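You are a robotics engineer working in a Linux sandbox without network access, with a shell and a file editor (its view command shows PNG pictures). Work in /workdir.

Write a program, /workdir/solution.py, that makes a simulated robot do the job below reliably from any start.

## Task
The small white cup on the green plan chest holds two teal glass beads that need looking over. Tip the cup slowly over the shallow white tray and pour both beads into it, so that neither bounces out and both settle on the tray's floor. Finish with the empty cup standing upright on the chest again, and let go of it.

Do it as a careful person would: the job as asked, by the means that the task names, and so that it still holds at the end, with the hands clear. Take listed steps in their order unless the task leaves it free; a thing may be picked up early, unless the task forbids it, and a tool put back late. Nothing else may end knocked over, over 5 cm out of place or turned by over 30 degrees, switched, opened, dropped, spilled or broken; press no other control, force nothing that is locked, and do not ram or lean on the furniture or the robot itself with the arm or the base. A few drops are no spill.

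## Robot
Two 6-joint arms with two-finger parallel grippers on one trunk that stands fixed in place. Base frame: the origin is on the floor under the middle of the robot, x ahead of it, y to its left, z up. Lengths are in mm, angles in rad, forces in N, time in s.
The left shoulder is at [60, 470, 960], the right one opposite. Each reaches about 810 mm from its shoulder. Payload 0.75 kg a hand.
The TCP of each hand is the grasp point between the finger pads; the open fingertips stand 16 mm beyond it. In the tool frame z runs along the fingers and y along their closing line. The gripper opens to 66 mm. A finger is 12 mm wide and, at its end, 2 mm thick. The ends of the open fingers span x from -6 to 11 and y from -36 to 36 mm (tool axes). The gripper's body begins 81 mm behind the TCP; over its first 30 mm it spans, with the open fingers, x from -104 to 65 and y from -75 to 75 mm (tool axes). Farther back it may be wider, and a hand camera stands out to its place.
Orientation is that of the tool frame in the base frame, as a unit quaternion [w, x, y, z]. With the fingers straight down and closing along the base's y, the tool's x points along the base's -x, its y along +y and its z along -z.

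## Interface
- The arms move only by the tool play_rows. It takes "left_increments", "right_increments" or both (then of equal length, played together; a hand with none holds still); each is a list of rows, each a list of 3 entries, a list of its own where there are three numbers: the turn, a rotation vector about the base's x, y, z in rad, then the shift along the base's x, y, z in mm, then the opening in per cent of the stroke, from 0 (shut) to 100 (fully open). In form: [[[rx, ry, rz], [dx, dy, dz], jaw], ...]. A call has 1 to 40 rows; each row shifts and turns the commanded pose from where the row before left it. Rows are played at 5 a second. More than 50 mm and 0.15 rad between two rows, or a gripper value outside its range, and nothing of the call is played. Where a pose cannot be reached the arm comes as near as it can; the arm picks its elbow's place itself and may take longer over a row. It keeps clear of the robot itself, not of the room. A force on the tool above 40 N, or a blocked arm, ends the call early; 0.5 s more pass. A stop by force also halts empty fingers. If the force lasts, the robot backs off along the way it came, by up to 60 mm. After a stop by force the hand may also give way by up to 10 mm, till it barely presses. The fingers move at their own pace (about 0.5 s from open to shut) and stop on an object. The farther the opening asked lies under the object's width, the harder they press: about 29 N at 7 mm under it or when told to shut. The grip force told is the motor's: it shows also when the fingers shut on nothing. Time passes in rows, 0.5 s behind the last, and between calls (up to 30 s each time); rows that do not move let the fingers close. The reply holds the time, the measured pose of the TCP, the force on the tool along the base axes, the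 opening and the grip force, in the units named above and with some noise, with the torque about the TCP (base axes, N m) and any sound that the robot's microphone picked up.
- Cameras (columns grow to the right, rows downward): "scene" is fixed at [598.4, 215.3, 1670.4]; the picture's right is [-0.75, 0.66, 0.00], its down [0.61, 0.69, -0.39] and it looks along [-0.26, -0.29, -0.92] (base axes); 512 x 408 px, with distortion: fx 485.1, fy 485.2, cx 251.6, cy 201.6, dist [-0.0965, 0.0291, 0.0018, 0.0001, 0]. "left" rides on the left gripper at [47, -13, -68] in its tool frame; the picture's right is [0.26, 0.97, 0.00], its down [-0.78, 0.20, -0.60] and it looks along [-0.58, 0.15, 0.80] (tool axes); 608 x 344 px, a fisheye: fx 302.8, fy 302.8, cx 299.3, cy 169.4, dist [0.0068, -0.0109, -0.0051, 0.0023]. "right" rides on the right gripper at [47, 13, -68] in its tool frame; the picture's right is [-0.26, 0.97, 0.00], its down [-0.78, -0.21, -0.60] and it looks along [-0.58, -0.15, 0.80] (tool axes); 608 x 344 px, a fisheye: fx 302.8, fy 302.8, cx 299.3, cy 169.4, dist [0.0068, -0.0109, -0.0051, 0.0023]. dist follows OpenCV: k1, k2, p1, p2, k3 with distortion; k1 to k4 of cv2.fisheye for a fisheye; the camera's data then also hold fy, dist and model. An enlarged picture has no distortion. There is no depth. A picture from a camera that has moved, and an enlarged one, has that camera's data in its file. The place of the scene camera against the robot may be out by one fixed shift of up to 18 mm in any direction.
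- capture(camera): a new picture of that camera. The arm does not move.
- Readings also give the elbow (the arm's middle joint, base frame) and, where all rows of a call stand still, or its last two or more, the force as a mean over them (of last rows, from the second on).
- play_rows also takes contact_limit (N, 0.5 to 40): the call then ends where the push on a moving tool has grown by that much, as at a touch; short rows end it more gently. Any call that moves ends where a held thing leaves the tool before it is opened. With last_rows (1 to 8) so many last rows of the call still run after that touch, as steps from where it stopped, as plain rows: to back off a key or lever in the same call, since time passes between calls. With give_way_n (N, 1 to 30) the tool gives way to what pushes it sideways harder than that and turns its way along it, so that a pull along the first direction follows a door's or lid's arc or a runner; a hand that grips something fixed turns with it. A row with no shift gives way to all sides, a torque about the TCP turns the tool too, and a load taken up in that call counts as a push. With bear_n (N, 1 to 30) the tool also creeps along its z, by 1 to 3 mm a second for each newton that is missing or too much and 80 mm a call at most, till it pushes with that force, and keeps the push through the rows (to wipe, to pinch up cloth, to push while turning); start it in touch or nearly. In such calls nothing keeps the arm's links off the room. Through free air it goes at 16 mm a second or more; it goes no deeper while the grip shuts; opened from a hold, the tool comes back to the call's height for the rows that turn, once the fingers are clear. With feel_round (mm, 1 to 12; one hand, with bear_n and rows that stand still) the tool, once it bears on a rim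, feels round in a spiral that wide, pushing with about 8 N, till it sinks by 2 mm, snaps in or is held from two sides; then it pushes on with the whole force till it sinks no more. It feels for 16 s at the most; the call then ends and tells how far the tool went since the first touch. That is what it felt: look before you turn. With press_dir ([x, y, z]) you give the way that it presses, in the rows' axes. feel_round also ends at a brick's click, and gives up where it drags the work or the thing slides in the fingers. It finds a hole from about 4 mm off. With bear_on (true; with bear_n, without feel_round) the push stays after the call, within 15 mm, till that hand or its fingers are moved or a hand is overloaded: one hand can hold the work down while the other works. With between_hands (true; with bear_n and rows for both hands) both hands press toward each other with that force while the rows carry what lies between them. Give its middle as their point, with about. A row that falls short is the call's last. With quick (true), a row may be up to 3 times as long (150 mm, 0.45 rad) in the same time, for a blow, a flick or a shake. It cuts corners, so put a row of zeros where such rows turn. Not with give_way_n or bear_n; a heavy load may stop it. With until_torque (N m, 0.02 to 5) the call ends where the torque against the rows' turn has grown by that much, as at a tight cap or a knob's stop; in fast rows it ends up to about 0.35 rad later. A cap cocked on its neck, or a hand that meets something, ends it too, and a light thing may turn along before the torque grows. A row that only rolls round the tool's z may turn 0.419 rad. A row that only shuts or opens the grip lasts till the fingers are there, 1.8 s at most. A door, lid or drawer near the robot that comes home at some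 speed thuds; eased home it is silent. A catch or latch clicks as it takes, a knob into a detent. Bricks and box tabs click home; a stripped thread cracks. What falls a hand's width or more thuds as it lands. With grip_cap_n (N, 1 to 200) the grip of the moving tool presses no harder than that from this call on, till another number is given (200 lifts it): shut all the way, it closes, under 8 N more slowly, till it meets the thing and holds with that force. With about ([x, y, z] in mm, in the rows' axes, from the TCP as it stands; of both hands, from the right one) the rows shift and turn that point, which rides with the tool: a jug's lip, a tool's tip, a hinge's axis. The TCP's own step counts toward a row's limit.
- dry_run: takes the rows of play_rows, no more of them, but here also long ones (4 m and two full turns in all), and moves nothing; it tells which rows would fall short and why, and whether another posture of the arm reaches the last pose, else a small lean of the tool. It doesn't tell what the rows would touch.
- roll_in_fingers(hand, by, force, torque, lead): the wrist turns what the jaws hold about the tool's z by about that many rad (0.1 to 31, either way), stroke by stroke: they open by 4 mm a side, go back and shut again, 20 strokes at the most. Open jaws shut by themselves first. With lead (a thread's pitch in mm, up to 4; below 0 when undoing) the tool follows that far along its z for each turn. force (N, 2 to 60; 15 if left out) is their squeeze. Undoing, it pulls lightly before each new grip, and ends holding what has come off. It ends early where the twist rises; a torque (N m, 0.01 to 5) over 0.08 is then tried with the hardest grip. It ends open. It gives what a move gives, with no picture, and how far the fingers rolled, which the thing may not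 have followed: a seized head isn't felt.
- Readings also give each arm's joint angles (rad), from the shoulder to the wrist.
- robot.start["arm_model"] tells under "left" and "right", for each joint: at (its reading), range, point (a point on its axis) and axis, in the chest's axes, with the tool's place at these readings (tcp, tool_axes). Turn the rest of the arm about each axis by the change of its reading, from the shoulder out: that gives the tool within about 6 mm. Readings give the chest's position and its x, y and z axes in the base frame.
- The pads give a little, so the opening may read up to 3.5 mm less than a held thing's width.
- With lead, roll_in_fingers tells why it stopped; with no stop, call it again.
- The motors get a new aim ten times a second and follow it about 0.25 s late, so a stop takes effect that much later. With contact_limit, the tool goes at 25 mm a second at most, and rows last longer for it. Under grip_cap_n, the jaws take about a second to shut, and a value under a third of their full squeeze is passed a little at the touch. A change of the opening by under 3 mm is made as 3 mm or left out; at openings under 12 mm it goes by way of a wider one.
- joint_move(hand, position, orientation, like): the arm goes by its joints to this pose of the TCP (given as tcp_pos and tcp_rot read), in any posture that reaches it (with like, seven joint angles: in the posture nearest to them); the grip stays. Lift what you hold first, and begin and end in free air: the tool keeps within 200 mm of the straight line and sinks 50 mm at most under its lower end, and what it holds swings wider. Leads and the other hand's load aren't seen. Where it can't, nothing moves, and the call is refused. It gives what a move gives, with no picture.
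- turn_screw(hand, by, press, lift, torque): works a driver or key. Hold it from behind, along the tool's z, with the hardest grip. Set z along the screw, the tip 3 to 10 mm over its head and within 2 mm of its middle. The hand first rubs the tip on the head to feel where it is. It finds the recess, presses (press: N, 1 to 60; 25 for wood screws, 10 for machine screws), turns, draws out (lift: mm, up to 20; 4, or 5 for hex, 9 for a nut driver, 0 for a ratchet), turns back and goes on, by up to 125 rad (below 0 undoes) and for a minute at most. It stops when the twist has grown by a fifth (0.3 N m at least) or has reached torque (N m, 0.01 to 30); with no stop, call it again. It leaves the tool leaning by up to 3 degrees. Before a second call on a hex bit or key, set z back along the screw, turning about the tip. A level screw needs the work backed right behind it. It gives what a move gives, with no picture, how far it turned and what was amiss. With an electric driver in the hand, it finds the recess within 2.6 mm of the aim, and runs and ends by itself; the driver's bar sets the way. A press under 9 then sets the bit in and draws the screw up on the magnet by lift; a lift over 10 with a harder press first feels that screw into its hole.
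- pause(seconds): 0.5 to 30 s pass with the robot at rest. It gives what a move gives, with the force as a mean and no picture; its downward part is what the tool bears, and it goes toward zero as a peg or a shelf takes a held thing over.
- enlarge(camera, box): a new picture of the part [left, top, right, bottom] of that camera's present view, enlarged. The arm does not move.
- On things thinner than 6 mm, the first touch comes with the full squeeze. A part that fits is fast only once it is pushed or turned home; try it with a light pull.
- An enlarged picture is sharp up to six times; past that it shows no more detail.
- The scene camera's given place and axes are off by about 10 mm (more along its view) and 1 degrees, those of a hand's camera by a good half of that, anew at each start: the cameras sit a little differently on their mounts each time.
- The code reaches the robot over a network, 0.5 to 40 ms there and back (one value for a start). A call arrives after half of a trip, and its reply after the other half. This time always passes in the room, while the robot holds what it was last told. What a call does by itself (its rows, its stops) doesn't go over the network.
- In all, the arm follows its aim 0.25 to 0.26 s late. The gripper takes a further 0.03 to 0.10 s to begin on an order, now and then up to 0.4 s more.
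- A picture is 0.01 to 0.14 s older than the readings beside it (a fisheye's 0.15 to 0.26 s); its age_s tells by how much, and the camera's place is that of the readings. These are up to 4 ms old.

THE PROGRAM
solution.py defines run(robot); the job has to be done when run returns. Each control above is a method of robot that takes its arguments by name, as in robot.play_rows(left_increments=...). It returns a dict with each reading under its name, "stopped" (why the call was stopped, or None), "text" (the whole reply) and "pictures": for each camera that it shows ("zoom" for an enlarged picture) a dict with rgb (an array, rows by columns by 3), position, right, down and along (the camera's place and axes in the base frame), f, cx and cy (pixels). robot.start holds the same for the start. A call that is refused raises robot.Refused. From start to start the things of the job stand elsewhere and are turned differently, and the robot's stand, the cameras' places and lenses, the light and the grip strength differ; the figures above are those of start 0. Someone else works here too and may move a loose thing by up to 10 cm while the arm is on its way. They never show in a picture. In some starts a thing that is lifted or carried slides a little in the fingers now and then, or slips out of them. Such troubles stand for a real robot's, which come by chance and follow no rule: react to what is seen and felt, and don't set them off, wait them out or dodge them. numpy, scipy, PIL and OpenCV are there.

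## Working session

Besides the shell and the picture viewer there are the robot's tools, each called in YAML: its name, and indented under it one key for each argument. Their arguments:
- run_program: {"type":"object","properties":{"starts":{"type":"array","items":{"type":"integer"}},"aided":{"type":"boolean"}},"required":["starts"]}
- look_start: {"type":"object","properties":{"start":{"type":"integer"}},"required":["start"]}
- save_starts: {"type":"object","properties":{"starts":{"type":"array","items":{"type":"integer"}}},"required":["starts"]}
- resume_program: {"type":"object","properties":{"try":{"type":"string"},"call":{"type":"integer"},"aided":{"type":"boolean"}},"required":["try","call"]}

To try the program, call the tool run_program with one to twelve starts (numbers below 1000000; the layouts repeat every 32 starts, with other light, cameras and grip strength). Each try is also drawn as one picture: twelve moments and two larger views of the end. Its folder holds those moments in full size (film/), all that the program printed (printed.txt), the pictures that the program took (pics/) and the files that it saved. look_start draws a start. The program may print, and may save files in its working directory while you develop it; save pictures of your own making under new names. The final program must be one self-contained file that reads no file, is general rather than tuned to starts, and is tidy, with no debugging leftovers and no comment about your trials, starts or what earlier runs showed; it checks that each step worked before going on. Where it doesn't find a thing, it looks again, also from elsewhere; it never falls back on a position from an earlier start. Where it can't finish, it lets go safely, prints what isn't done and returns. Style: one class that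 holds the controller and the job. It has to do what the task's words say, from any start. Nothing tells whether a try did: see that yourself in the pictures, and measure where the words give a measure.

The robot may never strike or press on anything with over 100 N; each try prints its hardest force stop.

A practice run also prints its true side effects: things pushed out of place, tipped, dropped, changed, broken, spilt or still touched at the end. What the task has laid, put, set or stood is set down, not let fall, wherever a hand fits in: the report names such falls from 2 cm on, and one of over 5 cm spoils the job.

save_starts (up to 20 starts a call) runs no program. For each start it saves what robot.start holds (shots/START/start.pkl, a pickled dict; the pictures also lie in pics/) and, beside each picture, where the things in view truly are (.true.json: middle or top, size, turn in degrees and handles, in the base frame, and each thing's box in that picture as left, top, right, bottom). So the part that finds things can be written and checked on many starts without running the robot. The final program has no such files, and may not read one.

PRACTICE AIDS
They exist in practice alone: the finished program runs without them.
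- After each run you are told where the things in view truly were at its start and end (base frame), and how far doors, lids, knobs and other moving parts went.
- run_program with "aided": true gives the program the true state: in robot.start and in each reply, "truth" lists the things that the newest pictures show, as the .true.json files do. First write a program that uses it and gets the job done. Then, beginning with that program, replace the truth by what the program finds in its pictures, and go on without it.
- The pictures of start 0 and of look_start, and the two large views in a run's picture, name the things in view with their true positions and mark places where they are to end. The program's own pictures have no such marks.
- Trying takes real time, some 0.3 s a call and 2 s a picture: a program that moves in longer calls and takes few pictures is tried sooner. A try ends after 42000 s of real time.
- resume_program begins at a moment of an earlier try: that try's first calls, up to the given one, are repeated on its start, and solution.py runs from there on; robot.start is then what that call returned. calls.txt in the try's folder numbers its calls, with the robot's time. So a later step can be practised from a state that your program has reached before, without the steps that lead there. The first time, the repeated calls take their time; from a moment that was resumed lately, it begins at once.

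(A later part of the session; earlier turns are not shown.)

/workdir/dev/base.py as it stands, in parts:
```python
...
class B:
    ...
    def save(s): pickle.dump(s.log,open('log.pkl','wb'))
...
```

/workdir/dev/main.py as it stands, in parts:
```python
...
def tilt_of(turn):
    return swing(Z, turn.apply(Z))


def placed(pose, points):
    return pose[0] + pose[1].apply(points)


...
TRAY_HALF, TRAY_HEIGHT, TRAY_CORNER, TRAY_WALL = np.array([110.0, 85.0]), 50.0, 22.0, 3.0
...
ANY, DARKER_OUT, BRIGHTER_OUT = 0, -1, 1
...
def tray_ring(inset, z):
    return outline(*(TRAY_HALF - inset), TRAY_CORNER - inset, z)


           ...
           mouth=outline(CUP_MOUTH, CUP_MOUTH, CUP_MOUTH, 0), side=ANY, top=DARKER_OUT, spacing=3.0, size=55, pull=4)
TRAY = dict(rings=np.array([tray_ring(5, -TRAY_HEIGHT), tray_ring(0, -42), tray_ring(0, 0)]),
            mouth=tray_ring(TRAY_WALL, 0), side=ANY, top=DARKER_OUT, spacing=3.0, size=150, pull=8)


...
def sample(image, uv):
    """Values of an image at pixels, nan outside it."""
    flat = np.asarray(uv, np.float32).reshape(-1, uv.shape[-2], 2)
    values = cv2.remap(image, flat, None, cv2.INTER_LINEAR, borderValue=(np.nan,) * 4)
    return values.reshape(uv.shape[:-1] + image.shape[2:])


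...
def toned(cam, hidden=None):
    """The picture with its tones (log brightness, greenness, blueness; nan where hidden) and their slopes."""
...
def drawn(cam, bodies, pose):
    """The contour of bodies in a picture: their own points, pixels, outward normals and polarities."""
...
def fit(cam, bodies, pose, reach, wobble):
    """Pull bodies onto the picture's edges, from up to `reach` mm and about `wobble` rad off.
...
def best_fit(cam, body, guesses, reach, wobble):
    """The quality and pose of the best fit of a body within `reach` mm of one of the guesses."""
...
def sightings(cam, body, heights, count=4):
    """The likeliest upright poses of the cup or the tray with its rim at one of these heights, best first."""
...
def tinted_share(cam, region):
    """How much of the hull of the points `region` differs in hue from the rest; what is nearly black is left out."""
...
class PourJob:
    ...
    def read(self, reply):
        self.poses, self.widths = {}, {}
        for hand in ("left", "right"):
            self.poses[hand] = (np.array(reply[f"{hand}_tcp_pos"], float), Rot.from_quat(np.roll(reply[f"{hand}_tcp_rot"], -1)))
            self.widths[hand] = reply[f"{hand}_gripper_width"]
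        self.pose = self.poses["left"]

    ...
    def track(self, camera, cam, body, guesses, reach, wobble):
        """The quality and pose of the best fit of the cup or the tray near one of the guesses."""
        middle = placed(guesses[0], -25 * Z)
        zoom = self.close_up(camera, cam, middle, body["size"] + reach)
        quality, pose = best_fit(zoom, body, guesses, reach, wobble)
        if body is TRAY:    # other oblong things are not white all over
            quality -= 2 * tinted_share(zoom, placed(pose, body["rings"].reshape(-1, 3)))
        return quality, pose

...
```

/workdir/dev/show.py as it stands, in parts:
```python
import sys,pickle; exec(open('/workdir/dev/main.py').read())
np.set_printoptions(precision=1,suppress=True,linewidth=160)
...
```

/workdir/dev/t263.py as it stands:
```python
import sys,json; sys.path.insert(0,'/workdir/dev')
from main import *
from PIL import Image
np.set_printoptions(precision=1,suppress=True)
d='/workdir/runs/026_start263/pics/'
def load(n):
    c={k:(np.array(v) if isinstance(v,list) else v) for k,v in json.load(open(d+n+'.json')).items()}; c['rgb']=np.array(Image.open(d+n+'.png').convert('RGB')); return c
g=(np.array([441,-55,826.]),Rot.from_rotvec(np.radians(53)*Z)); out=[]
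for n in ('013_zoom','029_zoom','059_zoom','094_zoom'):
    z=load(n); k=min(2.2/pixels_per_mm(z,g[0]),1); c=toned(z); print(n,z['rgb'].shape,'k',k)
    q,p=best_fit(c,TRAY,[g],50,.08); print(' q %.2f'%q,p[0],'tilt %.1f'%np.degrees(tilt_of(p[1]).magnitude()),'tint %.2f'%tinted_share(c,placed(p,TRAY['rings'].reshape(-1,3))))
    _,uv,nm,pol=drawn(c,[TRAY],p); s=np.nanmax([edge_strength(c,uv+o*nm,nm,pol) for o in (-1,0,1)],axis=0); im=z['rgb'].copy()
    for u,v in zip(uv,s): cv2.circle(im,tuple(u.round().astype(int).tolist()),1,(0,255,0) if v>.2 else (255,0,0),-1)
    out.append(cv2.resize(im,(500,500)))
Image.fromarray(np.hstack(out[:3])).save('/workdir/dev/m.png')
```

```bash
cd /workdir && cat > dev/trayq.py <<'E'
import sys,json,glob,pickle; sys.path.insert(0,'/workdir/dev')
from main import *
import warnings; warnings.simplefilter('ignore')
T={}
for f in glob.glob('/workdir/shots/*/pics/000_scene.true.json'):
    j=json.load(open(f)); j=j if isinstance(j,list) else j.get('things',j)
    for t in j:
        if t['name']=='developing tray': T[int(f.split('/')[3])%32]=np.array(t['centre'][:2])
BARE={k:v for k,v in TRAY.items() if k!='mouth'}
R=[]
for f in sorted(glob.glob('/workdir/runs/0*/log.pkl')):
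    r=int(f.split('/')[-2][:3]); s=int(f.split('start')[1].split('/')[0])
    if r<13 or r==19: continue
    seen=set()
    for i,d in enumerate(pickle.load(open(f,'rb'))):
        if d.get('body')!='tray': continue
        e=np.linalg.norm(d['fit'][0][:2]-T[s%32]); key=(d['tag'],d['camera'],int(e//45))
        if key in seen: continue
        seen.add(key); c=toned(d['c'],d['c']['mask'].astype(np.uint8)); o=[]
        for b in (TRAY,BARE):
            q,p=fit(c,[b],d['fit'],3,.08); o+=[q-2*tinted_share(c,placed(p,TRAY['rings'].reshape(-1,3))),np.linalg.norm(p[0]-d['fit'][0])]
        R.append((e<45,d['camera'],d['tag'].split('<')[0],r,s,i,*o))
pickle.dump(R,open('/workdir/dev/trayq.pkl','wb'))
for good in (1,0):
  for cam in ('scene','right'):
    for tip in (0,1):
        A=np.array([x[6:] for x in R if x[0]==good and x[1]==cam and (x[2]=='tip')==tip])
        if len(A): k=1 if good else -1; print('good' if good else 'bad',cam,'tip'*tip,len(A),'with',np.sort(A[:,0])[::k][:5].round(2),'bare',np.sort(A[:,2])[::k][:5].round(2),'moved %.1f'%np.median(A[:,3]),np.percentile(A[:,3],95).round(1))
E
time python dev/trayq.py
```

```text
good scene  71 with [0.64 0.65 0.68 0.69 0.73] bare [0.75 0.83 0.86 0.88 0.88] moved 0.8 2.0
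good scene tip 4 with [0.65 0.79 0.85 0.88] bare [0.79 0.8  0.84 0.88] moved 0.4 0.6
good right  143 with [0.62 0.63 0.63 0.67 0.68] bare [0.73 0.87 0.89 0.89 0.89] moved 0.2 0.4
good right tip 64 with [0.49 0.55 0.59 0.6  0.6 ] bare [0.64 0.65 0.66 0.69 0.7 ] moved 0.3 0.9
bad scene  8 with [0.29 0.11 0.08 0.06 0.03] bare [0.59 0.21 0.2  0.17 0.15] moved 2.4 14.5
bad scene tip 3 with [0.32 0.17 0.12] bare [0.39 0.21 0.17] moved 7.5 8.5
bad right  10 with [0.3  0.26 0.17 0.16 0.1 ] bare [0.47 0.42 0.26 0.23 0.19] moved 2.5 6.2
bad right tip 22 with [0.39 0.37 0.37 0.35 0.35] bare [0.5  0.49 0.46 0.46 0.45] moved 7.3 23.1
real	0m20.372s
user	0m17.260s
sys	0m2.367s
```

```bash
cd /workdir && cat > dev/traywrong.py <<'E'
import sys,json,glob,pickle; sys.path.insert(0,'/workdir/dev')
from main import *
import warnings; warnings.simplefilter('ignore'); cv2.setNumThreads(1)
T={}
for f in glob.glob('/workdir/shots/*/pics/000_scene.true.json'):
    j=json.load(open(f)); j=j if isinstance(j,list) else j.get('things',j)
    for t in j:
        if t['name']=='developing tray': T[int(f.split('/')[3])%32]=np.array(t['centre'][:2])
BARE={k:v for k,v in TRAY.items() if k!='mouth'}
def one(f):
    s=int(f.split('/')[3]); st=pickle.load(open(f,'rb')); out=[]
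    for cam in ('scene','right'):
        raw=st['pictures'][cam]; c=toned(raw); k=2
        z=toned(dict(raw,rgb=cv2.resize(raw['rgb'],None,fx=k,fy=k,interpolation=cv2.INTER_CUBIC),cx=(raw['cx']+.5)*k-.5,cy=(raw['cy']+.5)*k-.5,f=raw['f']*k,fy=raw.get('fy',raw['f'])*k))
        w=[.02,.02,.1] if cam=='scene' else .08
        for g in sightings(c,TRAY,826+np.array([-21,0,21])):
            q,p=best_fit(z,TRAY,[g],30,w); t=2*tinted_share(z,placed(p,TRAY['rings'].reshape(-1,3))); b=fit(z,[BARE],p,3,w)[0]
            if tilt_of(p[1]).magnitude()<.25 and 780<p[0][2]<872: out.append((s,cam,round(np.linalg.norm(p[0][:2]-T[s%32])),round(q-t,2),round(b-t,2)))
    return out
if __name__=='__main__':
    from multiprocessing import Pool
    R=sum(Pool(2).map(one,sorted(glob.glob('/workdir/shots/*/start.pkl'))),[])
    G=[r for r in R if r[2]<45]; B=[r for r in R if r[2]>=45]
    f=lambda L:[(s,c[0],int(e),float(q),float(b)) for s,c,e,q,b in L]
    print(len(G),f(sorted(G,key=lambda r:r[3])[:10])); print(len(B),f(sorted(B,key=lambda r:-r[3])[:8])); print(f(sorted(B,key=lambda r:-r[4])[:5]))
E
time OMP_NUM_THREADS=1 python dev/traywrong.py
```

```text
145 [(414, 's', 39, 0.09, 0.24), (7, 'r', 44, 0.11, 0.23), (407, 's', 39, 0.14, 0.33), (7, 'r', 22, 0.14, 0.1), (11, 's', 22, 0.15, 0.37), (9, 's', 41, 0.2, 0.16), (17, 's', 22, 0.22, 0.47), (23, 's', 35, 0.23, 0.28), (10, 's', 44, 0.24, 0.41), (16, 'r', 32, 0.25, 0.36)]
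189 [(27, 's', 237, 0.7, 0.71), (27, 's', 236, 0.7, 0.7), (411, 's', 233, 0.59, 0.64), (411, 's', 233, 0.57, 0.69), (417, 's', 275, 0.53, 0.52), (409, 's', 240, 0.49, 0.49), (409, 's', 240, 0.49, 0.49), (410, 's', 242, 0.46, 0.57)]
[(27, 's', 237, 0.7, 0.71), (27, 's', 236, 0.7, 0.7), (411, 's', 233, 0.57, 0.69), (411, 's', 233, 0.59, 0.64), (405, 'r', 242, 0.37, 0.58)]
real	5m33.064s
user	10m19.189s
sys	0m3.233s
```

```bash
cd /workdir && cat > dev/traywrong2.py <<'E'
from traywrong import *
from PIL import Image
def two(s):
    st=pickle.load(open('/workdir/shots/%d/start.pkl'%s,'rb')); raw=st['pictures']['scene']; c=toned(raw); k=2
    z=toned(dict(raw,rgb=cv2.resize(raw['rgb'],None,fx=k,fy=k,interpolation=cv2.INTER_CUBIC),cx=(raw['cx']+.5)*k-.5,cy=(raw['cy']+.5)*k-.5,f=raw['f']*k,fy=raw.get('fy',raw['f'])*k))
    im=z['rgb'].copy(); w=[.02,.02,.1]; o=[]; U=[]
    for g in sightings(c,TRAY,826+np.array([-21,0,21])):
        q,p=best_fit(z,TRAY,[g],30,w); t=2*tinted_share(z,placed(p,TRAY['rings'].reshape(-1,3))); b=fit(z,[BARE],p,3,w)[0]
        _,uv,nm,pol=drawn(z,[TRAY],p); vis=np.isfinite(sample(z['tones'],uv)[:,0]).mean()
        o.append('e%.0f z%.0f q%.2f b%.2f t%.2f vis%.2f'%(np.linalg.norm(p[0][:2]-T[s%32]),p[0][2],q,b,t,vis))
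        if q-t>.45:
            U.append(uv)
            for u in uv[::2]: cv2.circle(im,tuple(u.round().astype(int).tolist()),1,(255,0,0),-1)
    print(s,o,flush=True); return cv2.resize(im,(600,478),interpolation=cv2.INTER_AREA)
if __name__=='__main__':
    from multiprocessing import Pool
    Image.fromarray(np.hstack(Pool(2).map(two,[27,411,417]))).save('/workdir/dev/m.png')
E
cd dev && OMP_NUM_THREADS=1 python traywrong2.py
```

```text
411 ['e8 z811 q0.56 b0.76 t0.00 vis1.00', 'e233 z811 q0.61 b0.73 t0.04 vis0.86', 'e233 z810 q0.63 b0.68 t0.04 vis0.76', 'e8 z810 q0.56 b0.76 t0.00 vis1.00']
27 ['e12 z804 q0.65 b0.77 t0.00 vis1.00', 'e237 z853 q0.74 b0.74 t0.03 vis0.82', 'e236 z853 q0.73 b0.73 t0.03 vis0.82', 'e259 z738 q0.50 b0.59 t0.37 vis1.00']
417 ['e13 z820 q0.82 b0.89 t0.00 vis1.00', 'e275 z818 q0.63 b0.62 t0.10 vis0.93', 'e229 z941 q0.59 b0.60 t0.14 vis0.90', 'e306 z719 q0.52 b0.55 t0.02 vis0.95']
```

View /workdir/dev/m.png

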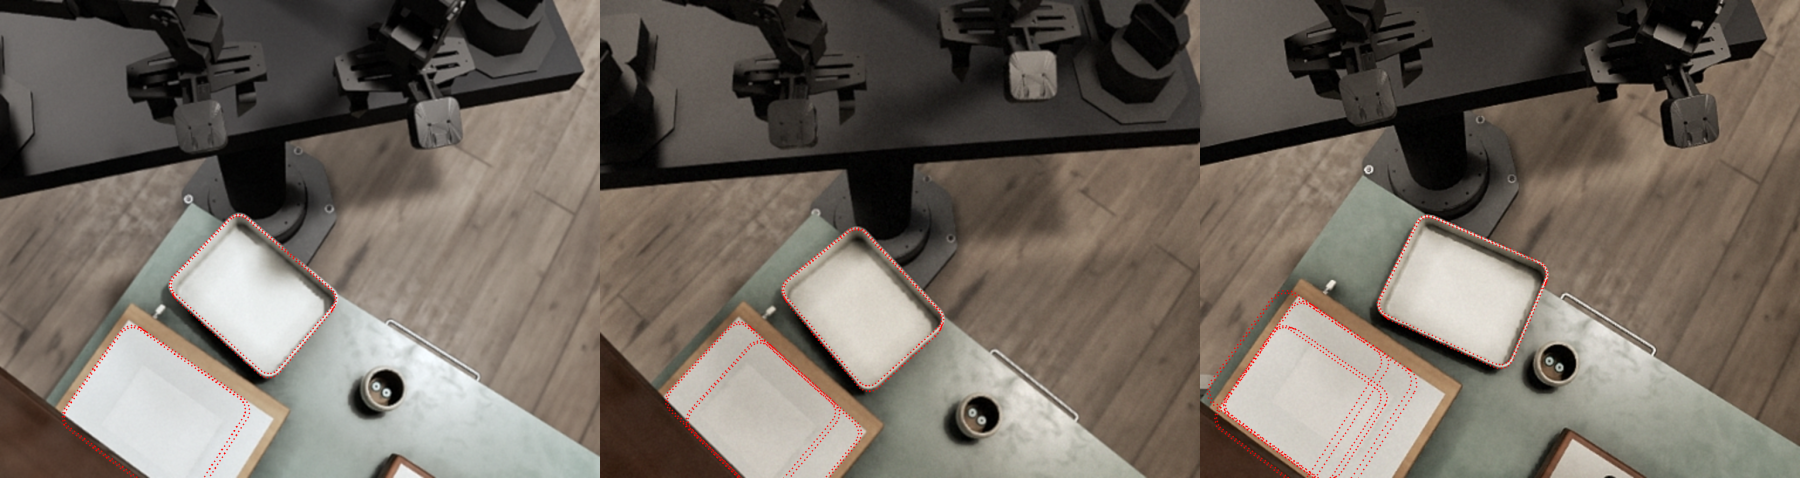

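```bash
cd /workdir && cp dev/main.py dev/main_v4.py && python - <<'E'
p='dev/main.py'; s=open(p).read()
def rep(a,b):
    global s
    assert s.count(a)==1,(s.count(a),a); s=s.replace(a,b)
rep('''TRAY = dict(rings=np.array([tray_ring(5, -TRAY_HEIGHT), tray_ring(0, -42), tray_ring(0, 0)]),
            mouth=tray_ring(TRAY_WALL, 0), side=ANY, top=DARKER_OUT, spacing=3.0, size=150, pull=8)
''','''TRAY_OUTSIDE = dict(rings=np.array([tray_ring(5, -TRAY_HEIGHT), tray_ring(0, -42), tray_ring(0, 0)]),
                    side=ANY, top=DARKER_OUT, spacing=3.0)
TRAY = dict(TRAY_OUTSIDE, mouth=tray_ring(TRAY_WALL, 0), size=150, pull=8)
''')
rep('''        if body is TRAY:    # other oblong things are not white all over
            quality -= 2 * tinted_share(zoom, placed(pose, body["rings"].reshape(-1, 3)))
''','''        if body is TRAY:    # its inner edge may be white on white; other oblong things are not white all over
            quality = fit(zoom, [TRAY_OUTSIDE], pose, 3, wobble)[0]
            quality -= 2 * tinted_share(zoom, placed(pose, body["rings"].reshape(-1, 3)))
''')
open(p,'w').write(s)
E
sed -i 's/print(.*q %.2f.*/print(" bare %.2f"%fit(c,[TRAY_OUTSIDE],p,3,.08)[0])/; s/q,p=best_fit(c,TRAY,\[g\],50,.08); /q,p=best_fit(c,TRAY,[g],50,.08); /' dev/t263.py; python dev/t263.py 2>&1 | grep -E "bare|Error"
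python - <<'E'
import glob,re,numpy as np
G={}
for f in glob.glob('/workdir/runs/0*/out.txt'):
    r=int(f.split('/')[-2][:3]); s=int(f.split('start')[1].split('/')[0])
    if r<17 or r in(19,21,23): continue
    n=0
    for m in re.finditer(r'#(\d+) (\S+) (\w+) cup q (\S+)(?: \[[^\]]*\] d \[([^\]]*)\])?',open(f).read()):
        k='<'.join(m[2].split('<')[:2]); d=np.linalg.norm(np.array(m[5].split(),float)) if m[5] else 0
        if k=='see_cup<pick_up': n+=1; k+=str(n%2)
        G.setdefault((m[3],k),[]).append((float(m[4]),s,int(d)))
for k,v in G.items(): print(k,len(v),sorted(v)[:6])
E
```

```text
 bare 0.96
 bare 0.96
 bare 0.77
 bare 0.95
('scene', 'look_round<survey') 58 [(0.27, 200, 49), (0.29, 161, 156), (0.3, 156, 49), (0.34, 200, 47), (0.34, 200, 76), (0.36, 200, 47)]
('left', 'see_cup<survey') 48 [(0.86, 163, 21), (0.9, 169, 40), (0.94, 200, 6), (0.96, 164, 35), (0.96, 228, 26), (0.97, 163, 22)]
('right', 'survey') 48 [(0.73, 241, 21), (0.74, 241, 22), (0.76, 160, 14), (0.77, 157, 5), (0.77, 168, 24), (0.77, 173, 7)]
('left', 'see_cup<pick_up1') 48 [(0.69, 199, 13), (0.7, 163, 7), (0.7, 163, 8), (0.72, 163, 11), (0.73, 163, 10), (0.74, 157, 4)]
('left', 'see_cup<pick_up0') 48 [(0.64, 249, 3), (0.65, 199, 1), (0.67, 163, 0), (0.69, 190, 1), (0.7, 143, 1), (0.7, 163, 1)]
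('left', 'check_hold<lift') 27 [(0.34, 160, 0), (0.68, 160, 0), (0.7, 200, 0), (0.71, 169, 0), (0.72, 143, 0), (0.76, 162, 0)]
('left', 'check_hold<tip') 41 [(0.65, 160, 0), (0.65, 169, 0), (0.66, 167, 0), (0.66, 249, 0), (0.68, 245, 0), (0.7, 202, 0)]
('right', 'tip<pour') 44 [(0.64, 178, 52), (0.66, 178, 38), (0.66, 200, 9), (0.67, 200, 26), (0.7, 164, 2), (0.7, 219, 15)]
('left', 'check_hold<set_down') 37 [(0.68, 160, 0), (0.69, 143, 0), (0.69, 215, 0), (0.7, 202, 0), (0.72, 162, 0), (0.73, 163, 0)]
('left', 'see_cup<set_down') 37 [(0.66, 163, 3), (0.74, 163, 4), (0.74, 163, 15), (0.75, 199, 2), (0.76, 157, 5), (0.77, 167, 2)]
('left', 'check_hold<regrip_if_slid') 35 [(0.66, 202, 0), (0.67, 202, 0), (0.68, 143, 0), (0.68, 143, 0), (0.69, 215, 0), (0.69, 249, 0)]
('scene', 'tip<pour') 2 [(0.93, 178, 18), (0.97, 200, 9)]
('left', 'look_round<survey') 5 [(0.31, 200, 43), (0.33, 200, 13), (0.35, 200, 61), (0.45, 200, 65), (0.89, 200, 25)]
('right', 'look_round<survey') 4 [(0.25, 200, 52), (0.29, 200, 29), (0.34, 200, 23), (0.84, 200, 29)]
```

```bash
cd /workdir && cp dev/main.py solution.py && diff dev/main_v4.py dev/main.py; wc -l solution.py; cat solution.py
```

```text
151,152c151,153
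< TRAY = dict(rings=np.array([tray_ring(5, -TRAY_HEIGHT), tray_ring(0, -42), tray_ring(0, 0)]),
<             mouth=tray_ring(TRAY_WALL, 0), side=ANY, top=DARKER_OUT, spacing=3.0, size=150, pull=8)
---
> TRAY_OUTSIDE = dict(rings=np.array([tray_ring(5, -TRAY_HEIGHT), tray_ring(0, -42), tray_ring(0, 0)]),
>                     side=ANY, top=DARKER_OUT, spacing=3.0)
> TRAY = dict(TRAY_OUTSIDE, mouth=tray_ring(TRAY_WALL, 0), size=150, pull=8)
570c571,572
<         if body is TRAY:    # other oblong things are not white all over
---
>         if body is TRAY:    # its inner edge may be white on white; other oblong things are not white all over
>             quality = fit(zoom, [TRAY_OUTSIDE], pose, 3, wobble)[0]
927 solution.py
"""Pour the beads from the cup into the tray and stand the cup back on the chest.

The cup is wider than the gripper opens, so the left hand pinches its wall at the rim and pours by rolling its
wrist. The arm's readings are some way off its true pose, so every close move is measured by a camera: the left
one finds the cup against the fingers, the right one finds the held cup against the tray.

A pose is a pair of a place (mm) and a rotation. The cup's and the tray's frames lie in the middle of their rims.
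"""
import cv2
import numpy as np
from scipy.spatial.transform import Rotation as Rot

X, Y, Z = np.eye(3)


# ---------------------------------------------------------------- poses

def unit(v):
    return v / np.maximum(np.linalg.norm(v, axis=-1, keepdims=True), 1e-9)


def heading(azimuth):
    return np.array([np.cos(azimuth), np.sin(azimuth), 0.0])


def azimuth_of(v):
    return np.arctan2(v[1], v[0])


def aim(azimuth, dip, roll=0.0):
    """The tool pointing along an azimuth and dipping below the level; at roll 0 its camera is underneath."""
    return Rot.from_euler("ZYZ", [azimuth, np.pi / 2 + dip, roll])


def swing(a, b):
    """The shortest rotation that takes direction a to direction b."""
    return Rot.from_rotvec(unit(np.cross(a, b)) * np.arccos(np.clip(a @ b, -1, 1)))


def tilt_of(turn):
    return swing(Z, turn.apply(Z))


def placed(pose, points):
    return pose[0] + pose[1].apply(points)


def chain(a, b):
    return placed(a, b[0]), a[1] * b[1]


def inverse(pose):
    return -pose[1].inv().apply(pose[0]), pose[1].inv()


def raised(pose, height):
    return pose[0] + height * Z, pose[1]


def drawn_back(pose, over, back):
    """A pose of the tool, moved away from its camera's side and back along its fingers."""
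    return placed(pose, [-over, 0, -back]), pose[1]


def between(a, b, shift, spin):
    """Poses from a (left out) to b, at most `shift` mm and `spin` rad apart."""
    turn = (b[1] * a[1].inv()).as_rotvec()
    n = int(np.ceil(max(np.linalg.norm(b[0] - a[0]) / shift, np.linalg.norm(turn) / spin, 1e-6)))
    return [(a[0] + (b[0] - a[0]) * k / n, Rot.from_rotvec(turn * k / n) * a[1]) for k in range(1, n + 1)]


def rows_through(poses, jaw):
    return [[(b[1] * a[1].inv()).as_rotvec().tolist(), (b[0] - a[0]).tolist(), jaw] for a, b in zip(poses, poses[1:])]


# ---------------------------------------------------------------- the left arm

SHOULDER = np.array([60.0, 470.0, 960.0])
UPPER_ARM, FOREARM, HAND, KINK = np.hypot(300, 60), 300.0, 199.7, np.arctan2(60, 300)
SAG = np.array([0, -0.029, -0.008, 0, 0, 0])                  # mean lead of command over reading, rad
PLAY = np.array([0.0025, 0.022, 0.008, 0.004, 0.003, 0.003])  # further lead that friction asks for, rad


def joints_for(pose):
    """The six joint angles for a pose of the TCP; an arm that is too short points at it."""
    wrist = placed(pose, -HAND * Z) - SHOULDER
    span = min(np.linalg.norm(wrist), UPPER_ARM + FOREARM - 0.01)
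    slope = np.arctan2(np.hypot(*wrist[:2]), wrist[2])
    upper = slope - np.arccos((UPPER_ARM ** 2 + span ** 2 - FOREARM ** 2) / (2 * UPPER_ARM * span)) - KINK
    fore = slope + np.arccos((FOREARM ** 2 + span ** 2 - UPPER_ARM ** 2) / (2 * FOREARM * span))
    m = (Rot.from_euler("ZY", [azimuth_of(wrist), fore]).inv() * pose[1]).as_matrix()
    return np.array([-azimuth_of(wrist), upper, fore - upper, -np.arctan2(m[1, 2], m[0, 2]),
                     np.arccos(np.clip(m[2, 2], -1, 1)), -np.arctan2(m[2, 1], -m[2, 0])])


def pose_at(q):
    upper, fore = Rot.from_euler("ZY", [-q[0], q[1] + KINK]), Rot.from_euler("ZY", [-q[0], q[1] + q[2]])
    turn = fore * Rot.from_euler("ZYZ", [-q[3], q[4], -q[5]])
    return SHOULDER + upper.apply(UPPER_ARM * Z) + fore.apply(FOREARM * Z) + turn.apply(HAND * Z), turn


def hoisted(pose, height):
    """A pose raised, and drawn toward the shoulder by as much as keeps the elbow from straightening."""
    wrist = placed(pose, -HAND * Z) - SHOULDER
    overreach = max(np.linalg.norm(wrist + height * Z) - np.linalg.norm(wrist), 0)
    return pose[0] + height * Z - overreach * heading(azimuth_of(wrist)), pose[1]


def strain(pose):
    """By how many degrees a pose is too near a straight elbow, a straight wrist or the end of the forearm's turn.

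    Near a straight elbow the joints' friction alone reads as a force that stops the arm.
    """
    q = np.degrees(joints_for(pose))
    return max(55 - q[2], 0) + 2 * max(24 - q[4], 0) + 2 * max(abs(q[3] + 80) - 80, 0)


# ---------------------------------------------------------------- shapes

CUP_HEIGHT, CUP_RADIUS, CUP_MOUTH, CUP_LEAN = 64.0, 33.5, 26.1, np.radians(11)
TRAY_HALF, TRAY_HEIGHT, TRAY_CORNER, TRAY_WALL = np.array([110.0, 85.0]), 50.0, 22.0, 3.0
BEAD_RADIUS, BEADS = 8.0, 2
RUN_OUT = np.radians(122)    # the tilt by which beads leave the cup over its inward-leaning wall
FINGER_END = np.array([8.6, 0, 16])    # the corner of the shut fingers that dips deepest, in the tool frame
ANY, DARKER_OUT, BRIGHTER_OUT = 0, -1, 1


def outline(half_x, half_y, radius, z):
    """Points round a level rectangle with round corners; a circle if all three lengths are equal."""
    angle = (np.arange(48) + 0.5) * np.pi / 24
    c, s = np.cos(angle), np.sin(angle)
    return np.column_stack([np.sign(c) * (half_x - radius) + radius * c,
                            np.sign(s) * (half_y - radius) + radius * s, np.full(48, z)])


def tray_ring(inset, z):
    return outline(*(TRAY_HALF - inset), TRAY_CORNER - inset, z)


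def finger_ring(side, opening, back):
    """A finger's cross-section `back` mm behind its tip, in the tool frame."""
    low, high = -1.2 - 0.34 * back, 8.6 + 0.23 * back
    inner, outer = opening / 2 + 0.3 + 0.1 * back, opening / 2 + 1.8 + 0.41 * back
    return np.array([[x, side * y, 16 - back] for x, y in ((low, inner), (high, inner), (high, outer), (low, outer))])


# A body is convex and spanned by a stack of rings; "side" and "top" tell which way its edges' contrast goes.
# It may have a "screen": points that fill something which moves with it and can hide its edges.
CUP = dict(rings=np.array([outline(r, r, r, z) for r, z in ((22.2, -CUP_HEIGHT), (31.9, -48), (CUP_RADIUS, -16), (30.2, 0))]),
           mouth=outline(CUP_MOUTH, CUP_MOUTH, CUP_MOUTH, 0), side=ANY, top=DARKER_OUT, spacing=3.0, size=55, pull=4)
TRAY_OUTSIDE = dict(rings=np.array([tray_ring(5, -TRAY_HEIGHT), tray_ring(0, -42), tray_ring(0, 0)]),
                    side=ANY, top=DARKER_OUT, spacing=3.0)
TRAY = dict(TRAY_OUTSIDE, mouth=tray_ring(TRAY_WALL, 0), size=150, pull=8)


def fingertips(opening):
    return [dict(rings=np.array([finger_ring(side, opening, back) for back in (24, 0)]),
                 side=BRIGHTER_OUT, top=BRIGHTER_OUT, spacing=1.0, cut=True) for side in (-1, 1)]


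def hand_points(opening):
    """Points that fill the left hand, in the tool frame."""
    carriers = 34 + opening / 2
    blocks = (((-30, 30), (-carriers, carriers), (-76, -50)), ((-20, 20), (-77, 77), (-100, -76)),
              ((30, 66), (-36, 4), (-100, -60)), ((-104, -20), (-24, 24), (-111, -85)),
              ((-110, -20), (-24, 24), (-140, -100)), ((-35, 35), (-35, 35), (-230, -100)))
    grids = [np.meshgrid(*[np.linspace(a, b, int((b - a) / 9) + 2) for a, b in block]) for block in blocks]
    rings = [finger_ring(side, opening, back) for side in (-1, 1) for back in range(0, 70, 5)]
    fingers = [np.linspace(ring[[0, 3]], ring[[1, 2]], 5) for ring in rings]
    return np.vstack([part.reshape(-1, 3) for part in fingers + [np.stack(grid, axis=-1) for grid in grids]])


def past_wall(tray, points):
    """How far points lie outside the tray's wall, seen from above; negative inside it."""
    corner = np.abs(placed(inverse(tray), points)[..., :2]) - (TRAY_HALF - TRAY_CORNER)
    return np.linalg.norm(np.maximum(corner, 0), axis=-1) + np.minimum(corner.max(axis=-1), 0) - TRAY_CORNER + TRAY_WALL / 2


def shortfall(tray, points, margin):
    """How far points must rise to clear the tray and the chest's top by `margin`."""
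    drop = np.clip(3 * (np.abs(past_wall(tray, points)) - margin), 0, TRAY_HEIGHT - TRAY_WALL)
    return (tray[0][2] - drop + margin - points[:, 2]).max()


def rim_grip(azimuth, slant, depth, ahead):
    """The tool's pose in the cup's frame, with the wall on its left between the fingertips.

    The fingers slant from the vertical; their tips end `depth` mm under the rim and `ahead` mm past the middle.
    """
    forward, left = heading(azimuth), heading(azimuth + np.pi / 2)
    normal = np.cos(CUP_LEAN) * left + np.sin(CUP_LEAN) * Z
    down = np.sin(CUP_LEAN) * left - np.cos(CUP_LEAN) * Z
    along = np.cos(slant) * down + np.sin(slant) * forward
    turn = Rot.from_matrix(np.column_stack([np.cross(normal, along), normal, along]))
    return CUP_MOUTH * left + depth * down + ahead * forward - turn.apply(FINGER_END), turn


def deepest_grip(azimuth, slant):
    """The grip on the rim that dips as deep as the mouth has room for the inner finger."""
    chord, tip, slope = 36.0, 10 * np.cos(slant), np.tan(np.radians(77) - slant)
    depth = min((chord - tip) * slope, 20.0)
    return rim_grip(azimuth, slant, depth, (depth / slope - tip) / 2)


# ---------------------------------------------------------------- pictures

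def project(cam, points):
    """Pixels of points, for the pinhole, radial and fisheye cameras."""
    rel = np.asarray(points, float) - cam["position"]
    x, y, z = rel @ cam["right"], rel @ cam["down"], rel @ cam["along"]
    if cam.get("model") == "fisheye":
        r = np.hypot(x, y) + 1e-9
        t = np.minimum(np.arctan2(r, z), 1.5)
        gain = t * np.polyval(np.r_[cam["dist"][::-1], 1], t * t) / r
        u, v = x * gain, y * gain
    else:
        u, v = x / np.maximum(z, 1e-3), y / np.maximum(z, 1e-3)
        if cam.get("model") == "radial":
            k1, k2, p1, p2, k3 = cam["dist"]
            r2 = np.minimum(u * u + v * v, 1.2)
            gain = np.polyval([k3, k2, k1, 1], r2)
            u, v = (u * gain + 2 * p1 * u * v + p2 * (r2 + 2 * u * u),
                    v * gain + 2 * p2 * u * v + p1 * (r2 + 2 * v * v))
    return np.stack([cam["f"] * u + cam["cx"], cam.get("fy", cam["f"]) * v + cam["cy"]], axis=-1)


def pixels_per_mm(cam, point):
    return cam["f"] / np.linalg.norm(point - cam["position"])


def sample(image, uv):
    """Values of an image at pixels, nan outside it."""
    flat = np.asarray(uv, np.float32).reshape(-1, uv.shape[-2], 2)
    values = cv2.remap(image, flat, None, cv2.INTER_LINEAR, borderValue=(np.nan,) * 4)
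    return values.reshape(uv.shape[:-1] + image.shape[2:])


def cover(cam, hulls):
    """The mask of a picture's pixels that lie in the convex hull of one of these sets of points."""
    mask = np.zeros(cam["rgb"].shape[:2], np.uint8)
    for points in hulls:
        cv2.fillConvexPoly(mask, cv2.convexHull(project(cam, points).clip(-9999, 9999).astype(np.int32)), 1)
    return mask


def toned(cam, hidden=None):
    """The picture with its tones (log brightness, greenness, blueness; nan where hidden) and their slopes."""
    r, g, b = np.moveaxis(np.log(cv2.GaussianBlur(cam["rgb"].astype(np.float32), (0, 0), 0.8) + 12), -1, 0)
    tones = np.dstack([(r + g + b) / 3, 3 * (g - r), 1.5 * (b - g)])
    if hidden is not None:
        tones[hidden > 0] = np.nan
    return dict(cam, tones=tones, slopes=np.gradient(tones, axis=(1, 0)))


def edge_strength(cam, uv, normals, polarity):
    """From 0 to 1, how well the picture shows an edge across `normals` at pixels `uv`; nan where hidden."""
    gx, gy = (sample(slope, uv) for slope in cam["slopes"])
    across = gx * normals[..., :1] + gy * normals[..., 1:]
    along = gy * normals[..., :1] - gx * normals[..., 1:]
    size = np.linalg.norm(across, axis=-1)
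    size = np.maximum(size - np.linalg.norm(along, axis=-1), 0) * (polarity * across[..., 0] >= -0.25 * size)
    return size / (size + 0.04)


def contour(body, eye):
    """The edges of a body as seen from `eye` in its frame, in rows of point, tangent, inner point and polarity."""
    rings = body["rings"]
    ahead = np.roll(rings, -1, axis=1)
    middle = rings.mean(axis=(0, 1))
    centres = (rings[:-1] + rings[1:] + ahead[:-1] + ahead[1:]) / 4
    normals = np.cross(ahead[1:] - rings[:-1], rings[1:] - ahead[:-1])
    normals *= np.sign(((centres - middle) * normals).sum(-1, keepdims=True))
    sides = ((eye - centres) * normals).sum(-1) > 0
    foot = sides[0] if body.get("cut") else np.full(rings.shape[1], eye[2] < rings[0, 0, 2])
    facing = np.vstack([foot, sides, np.full(rings.shape[1], eye[2] > rings[-1, 0, 2])])
    edges = [(rings[k, i], ahead[k, i], middle, body["top" if k == len(rings) - 1 and eye[2] > 15 else "side"])
             for k, i in np.argwhere(facing[1:] != facing[:-1])]
    edges += [(rings[k, i], rings[k + 1, i], middle, body["side"])
              for k, i in np.argwhere(sides != np.roll(sides, 1, axis=1))]
    if "mouth" in body and eye[2] > 15:
        edges += [(a, b, np.zeros(3), BRIGHTER_OUT) for a, b in zip(body["mouth"], np.roll(body["mouth"], -1, axis=0))]
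    a, b, inner, polarity = map(np.array, zip(*edges))
    counts = np.maximum(np.round(np.linalg.norm(b - a, axis=1) / body["spacing"]), 1).astype(int)
    i = np.repeat(np.arange(len(a)), counts)
    share = (np.arange(len(i)) - np.repeat(np.cumsum(counts) - counts, counts) + 0.5) / counts[i]
    rows = np.column_stack([a[i] + share[:, None] * (b - a)[i], unit(b - a)[i], inner[i], polarity[i]])
    if "screen" in body:
        rays, screen = rows[:, :3] - eye, body["screen"] - eye
        depth = unit(rays) @ screen.T
        hides = ((screen ** 2).sum(axis=1) - depth ** 2 < 5 ** 2) & (depth < np.linalg.norm(rays, axis=1)[:, None] + 5)
        rows = rows[~hides.any(axis=1)]
    return rows


def drawn(cam, bodies, pose):
    """The contour of bodies in a picture: their own points, pixels, outward normals and polarities."""
    rows = np.vstack([contour(body, placed(inverse(pose), cam["position"])) for body in bodies])
    points = rows[:, :3]
    uv, further, inner = (project(cam, placed(pose, p)) for p in (points, points + 0.1 * rows[:, 3:6], rows[:, 6:9]))
    normals = unit(further - uv)[:, ::-1] * [1, -1]
< truncated lines 315-628 >
...f.widths["left"])
        starts = [start for depth in (16, 20) for start in scan(cam, tips, self.pose, 20, depth)]
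        quality, pose = max((fit(cam, tips, start, 2.5, 0.01) for start in starts), key=lambda found: found[0])
        if quality > self.eye_quality:
            self.eye_quality, self.eye_error = quality, placed(inverse(self.pose), pose[0])

    def look_round(self):
        """Find the cup and the tray roughly: with the scene camera, else with the hands' from several places."""
        self.cup = self.tray = None
        for view in (None, (550, 100), (450, -50), (650, 250)):
            if view is not None:
                self.look_from(np.r_[view, 920.0])
            for camera in ("scene", "left", "right"):
                if self.cup is None:
                    self.cup = self.find(camera, CUP, range(720, 940, 50), enough=0.85)
                if self.tray is None:
                    heights = range(720, 940, 30) if self.cup is None else self.cup[0][2] + np.array([-35, -14, 7])
                    self.tray = self.tray_in[camera] = self.find(camera, TRAY, heights)
                if self.cup is not None and self.tray is not None:
                    self.tray = self.tray[0], tilt_of(self.tray[1]).inv() * self.tray[1]
                    return
        raise Setback("the cup does not stand in view" if self.cup is None else "the tray is not in view")

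    def register(self, cup, body):
        """Place the tray in the left arm's terms, from a camera that shows it with the cup, whose pose is given."""
        best = 0.0, None
        for camera in ("right", "scene"):
            tray = self.find_tray(camera) if best[0] < 0.7 else None
            if tray is None:
                continue
            level, cam = tilt_of(tray[1]).inv(), self.picture(camera)
            for place in (tray[0] + level.inv().apply(cup[0] - self.tray[0]), cup[0]):
                if best[0] < 0.7:
                    quality, seen = self.track(camera, cam, body, [(place, level.inv() * cup[1])], 50, 0.08)
                    if quality > best[0]:
                        best = quality, (cup[0] + level.apply(tray[0] - seen[0]), level * tray[1])
        if best[0] < 0.58:
            raise Setback("the cup and the tray are not to be seen together")
        self.tray = best[1]

    def see_cup(self, reach, enough=0.63):
        """Measure the standing cup with the left camera; returns how far it is from where it was taken to be."""
        cup = self.find("left", CUP, self.cup[0][2] + np.array([-20, 0, 20]), self.cup, reach, enough)
        if cup is None:
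            raise Setback("the cup does not stand where it was")
        shift, self.cup = cup[0] - self.cup[0], (cup[0], tilt_of(cup[1]))
        return shift

    def pinching(self):
        """Whether the shut fingers stand apart by about the cup's wall, less what their pads give."""
        return 0.8 < self.widths["left"] < 20

    def grip_depth(self):
        return -placed(inverse(self.held), FINGER_END)[2]

    def check_hold(self):
        """Make sure that the cup is in the fingers, and measure how it has settled there."""
        if not self.pinching():
            raise Setback("the cup is not in the fingers")
        zoom = self.close_up("left", self.picture("left"), placed(chain(self.pose, self.held), -25 * Z), 70)
        grips = [rim_grip(0, np.radians(slant), depth, ahead)
                 for slant in range(20, 57, 4) for depth in range(6, 23, 4) for ahead in (-2, 2, 6, 10)]
        fits = [fit(zoom, [CUP], chain(self.pose, inverse(grip)), 4, 0.08) for grip in grips]
        quality, cup = max(fits, key=lambda found: support(zoom, CUP, *found))
        if quality >= 0.6:
            self.held = chain(inverse(self.pose), cup)

    def count_beads(self, camera):
        """How many beads this camera sees on the tray's floor."""
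        tray = self.find_tray(camera)
        if tray is None:
            return 0
        zoom = self.close_up(camera, self.picture(camera), placed(tray, -25 * Z), 160)
        floor = np.vstack([tray_ring(2 * TRAY_WALL, z) for z in (TRAY_WALL - TRAY_HEIGHT, 20 - TRAY_HEIGHT)])
        return teal_spots(zoom, placed(tray, floor), placed(tray, -40 * Z))

    # ---- planning

    def choose_pinch(self):
        """The pinch, in the cup's frame, that strains the arm least and keeps the hand off the tray.

        Steep fingers dip deeper and hold better; flat ones reach farther and pour from lower down.
        """
        bearing, points = azimuth_of(self.cup[0] - SHOULDER), hand_points(36)

        def pinch(option):
            return deepest_grip(bearing + np.radians(option[0]), np.radians(option[1]))

        def cost(option):
            overlap = shortfall(self.tray, self.cup[0] + placed(pinch(option), points), 8)
            return strain(chain(self.cup, pinch(option))) + 2 * max(overlap, 0) + 0.5 * abs(option[1] - 38) + 0.1 * abs(option[0] - 8)

        return pinch(min(((offset, slant) for offset in range(0, 41, 4) for slant in range(30, 59, 2)), key=cost))

    def beside_cup(self, pinch, over, back):
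        """The pinch, drawn back. The arm's true tilt, which the cup's picture shows, is allowed for."""
        place, turn = drawn_back(chain(self.cup, pinch), over, back)
        return self.pose[0] + self.cup[1].inv().apply(place - self.pose[0]), turn

    def pour_poses(self, tilt):
        """Poses that tip the cup from its side to this tilt, each as low as the hand and the cup clear the tray.

        The hand points in over the wall that faces the arm, so that its body hangs outside the tray. It rolls
        until the beads run out, which keeps the cup's lip low, and then raises its fingers for the rest.
        """
        bearing = azimuth_of(self.tray[0] - SHOULDER)
        walls = [(self.tray[1].apply(sign * axis), half) for axis, half in zip((X, Y), TRAY_HALF) for sign in (-1, 1)]
        inward, half = max(walls, key=lambda wall: wall[0] @ heading(bearing + 0.15))
        place = self.tray[0] + (55 - half) * inward - 10 * np.cross(Z, inward)
        axis = self.held[1].apply(Z)
        dips = np.arccos(-axis[2]) + np.pi / 2 - np.linspace(RUN_OUT, tilt, 5)
        rolls = np.linspace(np.radians(80), -azimuth_of(axis) % (2 * np.pi), 16)
        azimuth = min(azimuth_of(inward) + np.radians(np.arange(0, 36, 2)),
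                      key=lambda a: max(strain((place + 70 * Z, aim(a, dip))) for dip in dips))
        turns = [aim(azimuth, dips[0], roll) for roll in rolls] + [aim(azimuth, dip, rolls[-1]) for dip in dips[1:]]
        points = np.vstack([hand_points(self.widths["left"]), placed(self.held, CUP["rings"].reshape(-1, 3))])
        return [raised((place, turn), shortfall(self.tray, placed((place, turn), points), 12)) for turn in turns]

    # ---- the steps

    def survey(self):
        """Find the cup and the tray, and get both hands' cameras to look at them."""
        self.look_round()
        self.watch(self.tray[0])
        self.look_from(self.cup[0])
        if self.eye_quality < 0.95:
            self.calibrate()
        self.see_cup(50, 0.8)
        self.register(self.cup, CUP)

    def pick_up(self):
        self.jaw, self.standing = self.ASTRIDE, False
        pinch = self.choose_pinch()
        self.move(self.beside_cup(pinch, 18, 62))
        shift = self.see_cup(30)
        if np.linalg.norm(shift) > 35:
            raise Setback("the cup has moved")
        self.tray = self.tray[0] + shift, self.tray[1]
        self.follow_tray()
        pinch = self.choose_pinch()
        self.move(self.beside_cup(pinch, 10, 50), shift=10)
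        if np.linalg.norm(self.see_cup(15)) > 8:
            raise Setback("the cup has moved")
        goal = self.beside_cup(pinch, 0, 0)
        self.move(self.beside_cup(pinch, 9, 20), shift=8)
        self.move(goal, shift=5)
        if np.linalg.norm(goal[0] - self.pose[0]) > 2:
            self.move(goal, shift=5)
        if np.linalg.norm(goal[0] - self.pose[0]) > 5:
            raise Setback("the fingers did not get astride the wall")
        self.wait(6, self.SHUT)
        if not self.pinching():
            raise Setback("the fingers did not catch the wall")
        self.held = inverse(pinch)
        self.lift()

    def lift(self):
        """Take the cup off the chest and lift it clear of the tray's rim; if it strayed in a slip, over its old place."""
        here = placed(self.pose, self.held[0])
        in_tray = past_wall(self.tray, here) < 0
        strayed = self.home is not None and 20 < np.linalg.norm(here - self.home[0]) < 120 and (
            past_wall(self.tray, np.linspace(here, self.home[0], 10)).min() > CUP_RADIUS)
        if self.home is None or not (strayed or in_tray):
            self.home, self.grasp = (here, self.cup[1]), self.pose
        depth = -np.inf if in_tray else 0.6 * self.grip_depth()
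        self.move(hoisted(self.pose, 28), shift=5)
        if strayed:
            self.move(hoisted(self.grasp, 25), shift=8, spin=0.05)
        self.require_grip(depth)
        self.move(hoisted(self.pose, 57), shift=12)
        self.require_grip(depth)

    def require_grip(self, depth):
        """Put the cup back, to be gripped anew, if the fingers no longer reach this far under its rim."""
        self.check_hold()
        if self.grip_depth() < depth:
            self.set_down()
            raise Setback("the cup has slid in the fingers")

    def carry_to_tray(self, tilt):
        """Carry the cup upright to over the tray, and there lay it on its side, which keeps the beads in."""
        place, turn = self.pour_poses(tilt)[0]
        hover = np.r_[place[:2], self.home[0][2] + 100], turn
        options = [(hover[0] - 15 * Z, Rot.from_rotvec(angle * Z) * self.pose[1]) for angle in np.radians(np.arange(-40, 41, 4))]
        upright = min(options, key=lambda option: (option[1] * self.pose[1].inv()).magnitude() + sum(
            strain(pose) for pose in between(self.pose, option, 50, 1) + between(option, hover, 50, 0.15)))
        for pose in (upright, hover):
            self.move(pose, shift=15, spin=0.06)
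            self.way_back.append(pose)
        self.wait(2)

    def tip(self, tilt):
        self.check_hold()
        before = self.tray[0]
        hand = placed(inverse(self.held), hand_points(self.widths["left"]))
        self.register(chain(self.pose, self.held), dict(CUP, screen=hand[np.linalg.norm(hand, axis=1) < 110]))
        if np.linalg.norm(self.tray[0] - before) > 60:
            raise Setback("the tray has moved")
        poses = self.pour_poses(tilt)
        self.way_back[-1] = raised(poses[0], 25)
        self.move(self.way_back[-1], poses[0], shift=8, spin=0.05)
        self.move(*poses[1:], shift=8, spin=0.05)
        self.wait(6)
        self.move(*poses[-2::-1], shift=15, spin=0.14)

    def pour(self):
        self.watch(self.tray[0])
        self.carry_to_tray(self.tilts[0])
        self.tip(self.tilts[0])
        self.tilts.pop(0)
        self.poured = True
        self.retrace()

    def retrace(self):
        """Go back the way the hand came, to over the cup's place."""
        while self.way_back:
            self.move(self.way_back[-1], shift=15, spin=0.07)
            self.way_back.pop()
        self.move(hoisted(self.grasp, 75), shift=15)

    def set_down(self):
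        """Lower the cup upright until the chest stops the soft arm, let go and look that it stands."""
        self.check_hold()
        righting = swing((self.grasp[1] * self.held[1]).apply(Z), self.home[1].apply(Z)).as_rotvec()

        def standing(share):
            turn = Rot.from_rotvec(share * righting) * self.grasp[1]
            return self.home[0] - turn.apply(self.held[0]), turn

        def cost(share):    # at the end of its reach the arm leaves the last degrees to the cup's own weight
            return strain(standing(share)) + 1.2 * (1 - share) * np.degrees(np.linalg.norm(righting))

        rest = standing(min(np.linspace(0, 1, 11), key=cost))
        self.move(raised(rest, 12), shift=10)
        sag = self.sag.copy()
        for depth in (8, 16, 24):
            self.move(raised(rest, -depth), shift=2.5)
            if self.pose[0][2] > rest[0][2] - depth + 5:
                break
        self.move(raised(self.pose, 2))
        self.sag = sag
        self.cup = placed(self.pose, self.held[0]), self.home[1]
        self.let_go()
        self.see_cup(15)

    def let_go(self):
        self.wait(4, max(self.jaw, self.ASTRIDE))
        self.held = None
        self.move(drawn_back(self.pose, 11, 18), drawn_back(self.pose, 14, 56), shift=6)

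    def recover(self):
        """Get clear after a setback: with the cup to over its place, without it to where the camera sees about."""
        if self.held is None:
            self.let_go()
        else:
            try:
                self.move(hoisted(self.pose, 25), shift=8)
                self.retrace()
            finally:
                if not self.pinching():
                    self.held, self.way_back = None, []
        if self.held is None and self.cup is not None:
            self.look_from(self.cup[0])

    def inspect(self):
        """Draw the hand back and count the beads in the tray, from further sides while one is missing."""
        self.look_from(self.cup[0])
        for camera in ("right", "scene", "left"):
            if self.beads < BEADS:
                if camera == "left":
                    self.look_from(self.tray[0] + 60 * Z)
                self.beads = max(self.beads, self.count_beads(camera))

    def work(self):
        """Do what is left of the job. While a bead is missing from the tray, the cup is tipped again and further."""
        if self.held is None:
            self.survey()
            if not self.poured or past_wall(self.tray, self.cup[0]) < 0:
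                self.pick_up()
        if self.held is not None:
            if not self.poured:
                self.pour()
            self.set_down()
        self.standing = True
        self.inspect()
        self.poured = self.beads >= BEADS or not self.tilts

    def attempt(self, step):
        try:
            step()
        except (Setback, self.robot.Refused) as why:
            print("Setback:", why)
            return False
        return True

    def run(self):
        for _ in range(12):
            if not self.attempt(self.work):
                self.attempt(self.recover)
            elif self.poured:
                break
        if self.held is not None:
            self.standing = self.attempt(self.set_down)
            self.attempt(self.let_go if self.held is not None else self.inspect)
        if self.beads < BEADS:
            print(f"Not done: {self.beads} of {BEADS} beads are seen in the tray.")
        if not self.standing:
            print("Not done: the cup is not seen standing on the chest.")
        if self.standing and self.beads >= BEADS:
            print("Done: both beads lie in the tray and the cup stands on the chest.")


def run(robot):
    PourJob(robot).run()
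```

```bash
cd /workdir && ls; cat dev/inside.py
```

```text
dev
pics
runs
shots
solution.py
start0
import sys,re,numpy as np
# usage: paste "start tx ty yaw b1x b1y b1z b2x b2y b2z" lines
for l in sys.stdin:
    v=list(map(float,l.split()))
    if not v: continue
    s,tx,ty,yaw=v[:4]; c,n=np.cos(np.radians(yaw)),np.sin(np.radians(yaw)); out=[]
    for b in (v[4:7],v[7:10]):
        d=np.array([b[0]-tx,b[1]-ty]); out.append((round(c*d[0]+n*d[1]),round(-n*d[0]+c*d[1]),int(b[2])))
    print(int(s),out,all(abs(a)<107 and abs(b)<82 and z<790 for a,b,z in out))
```

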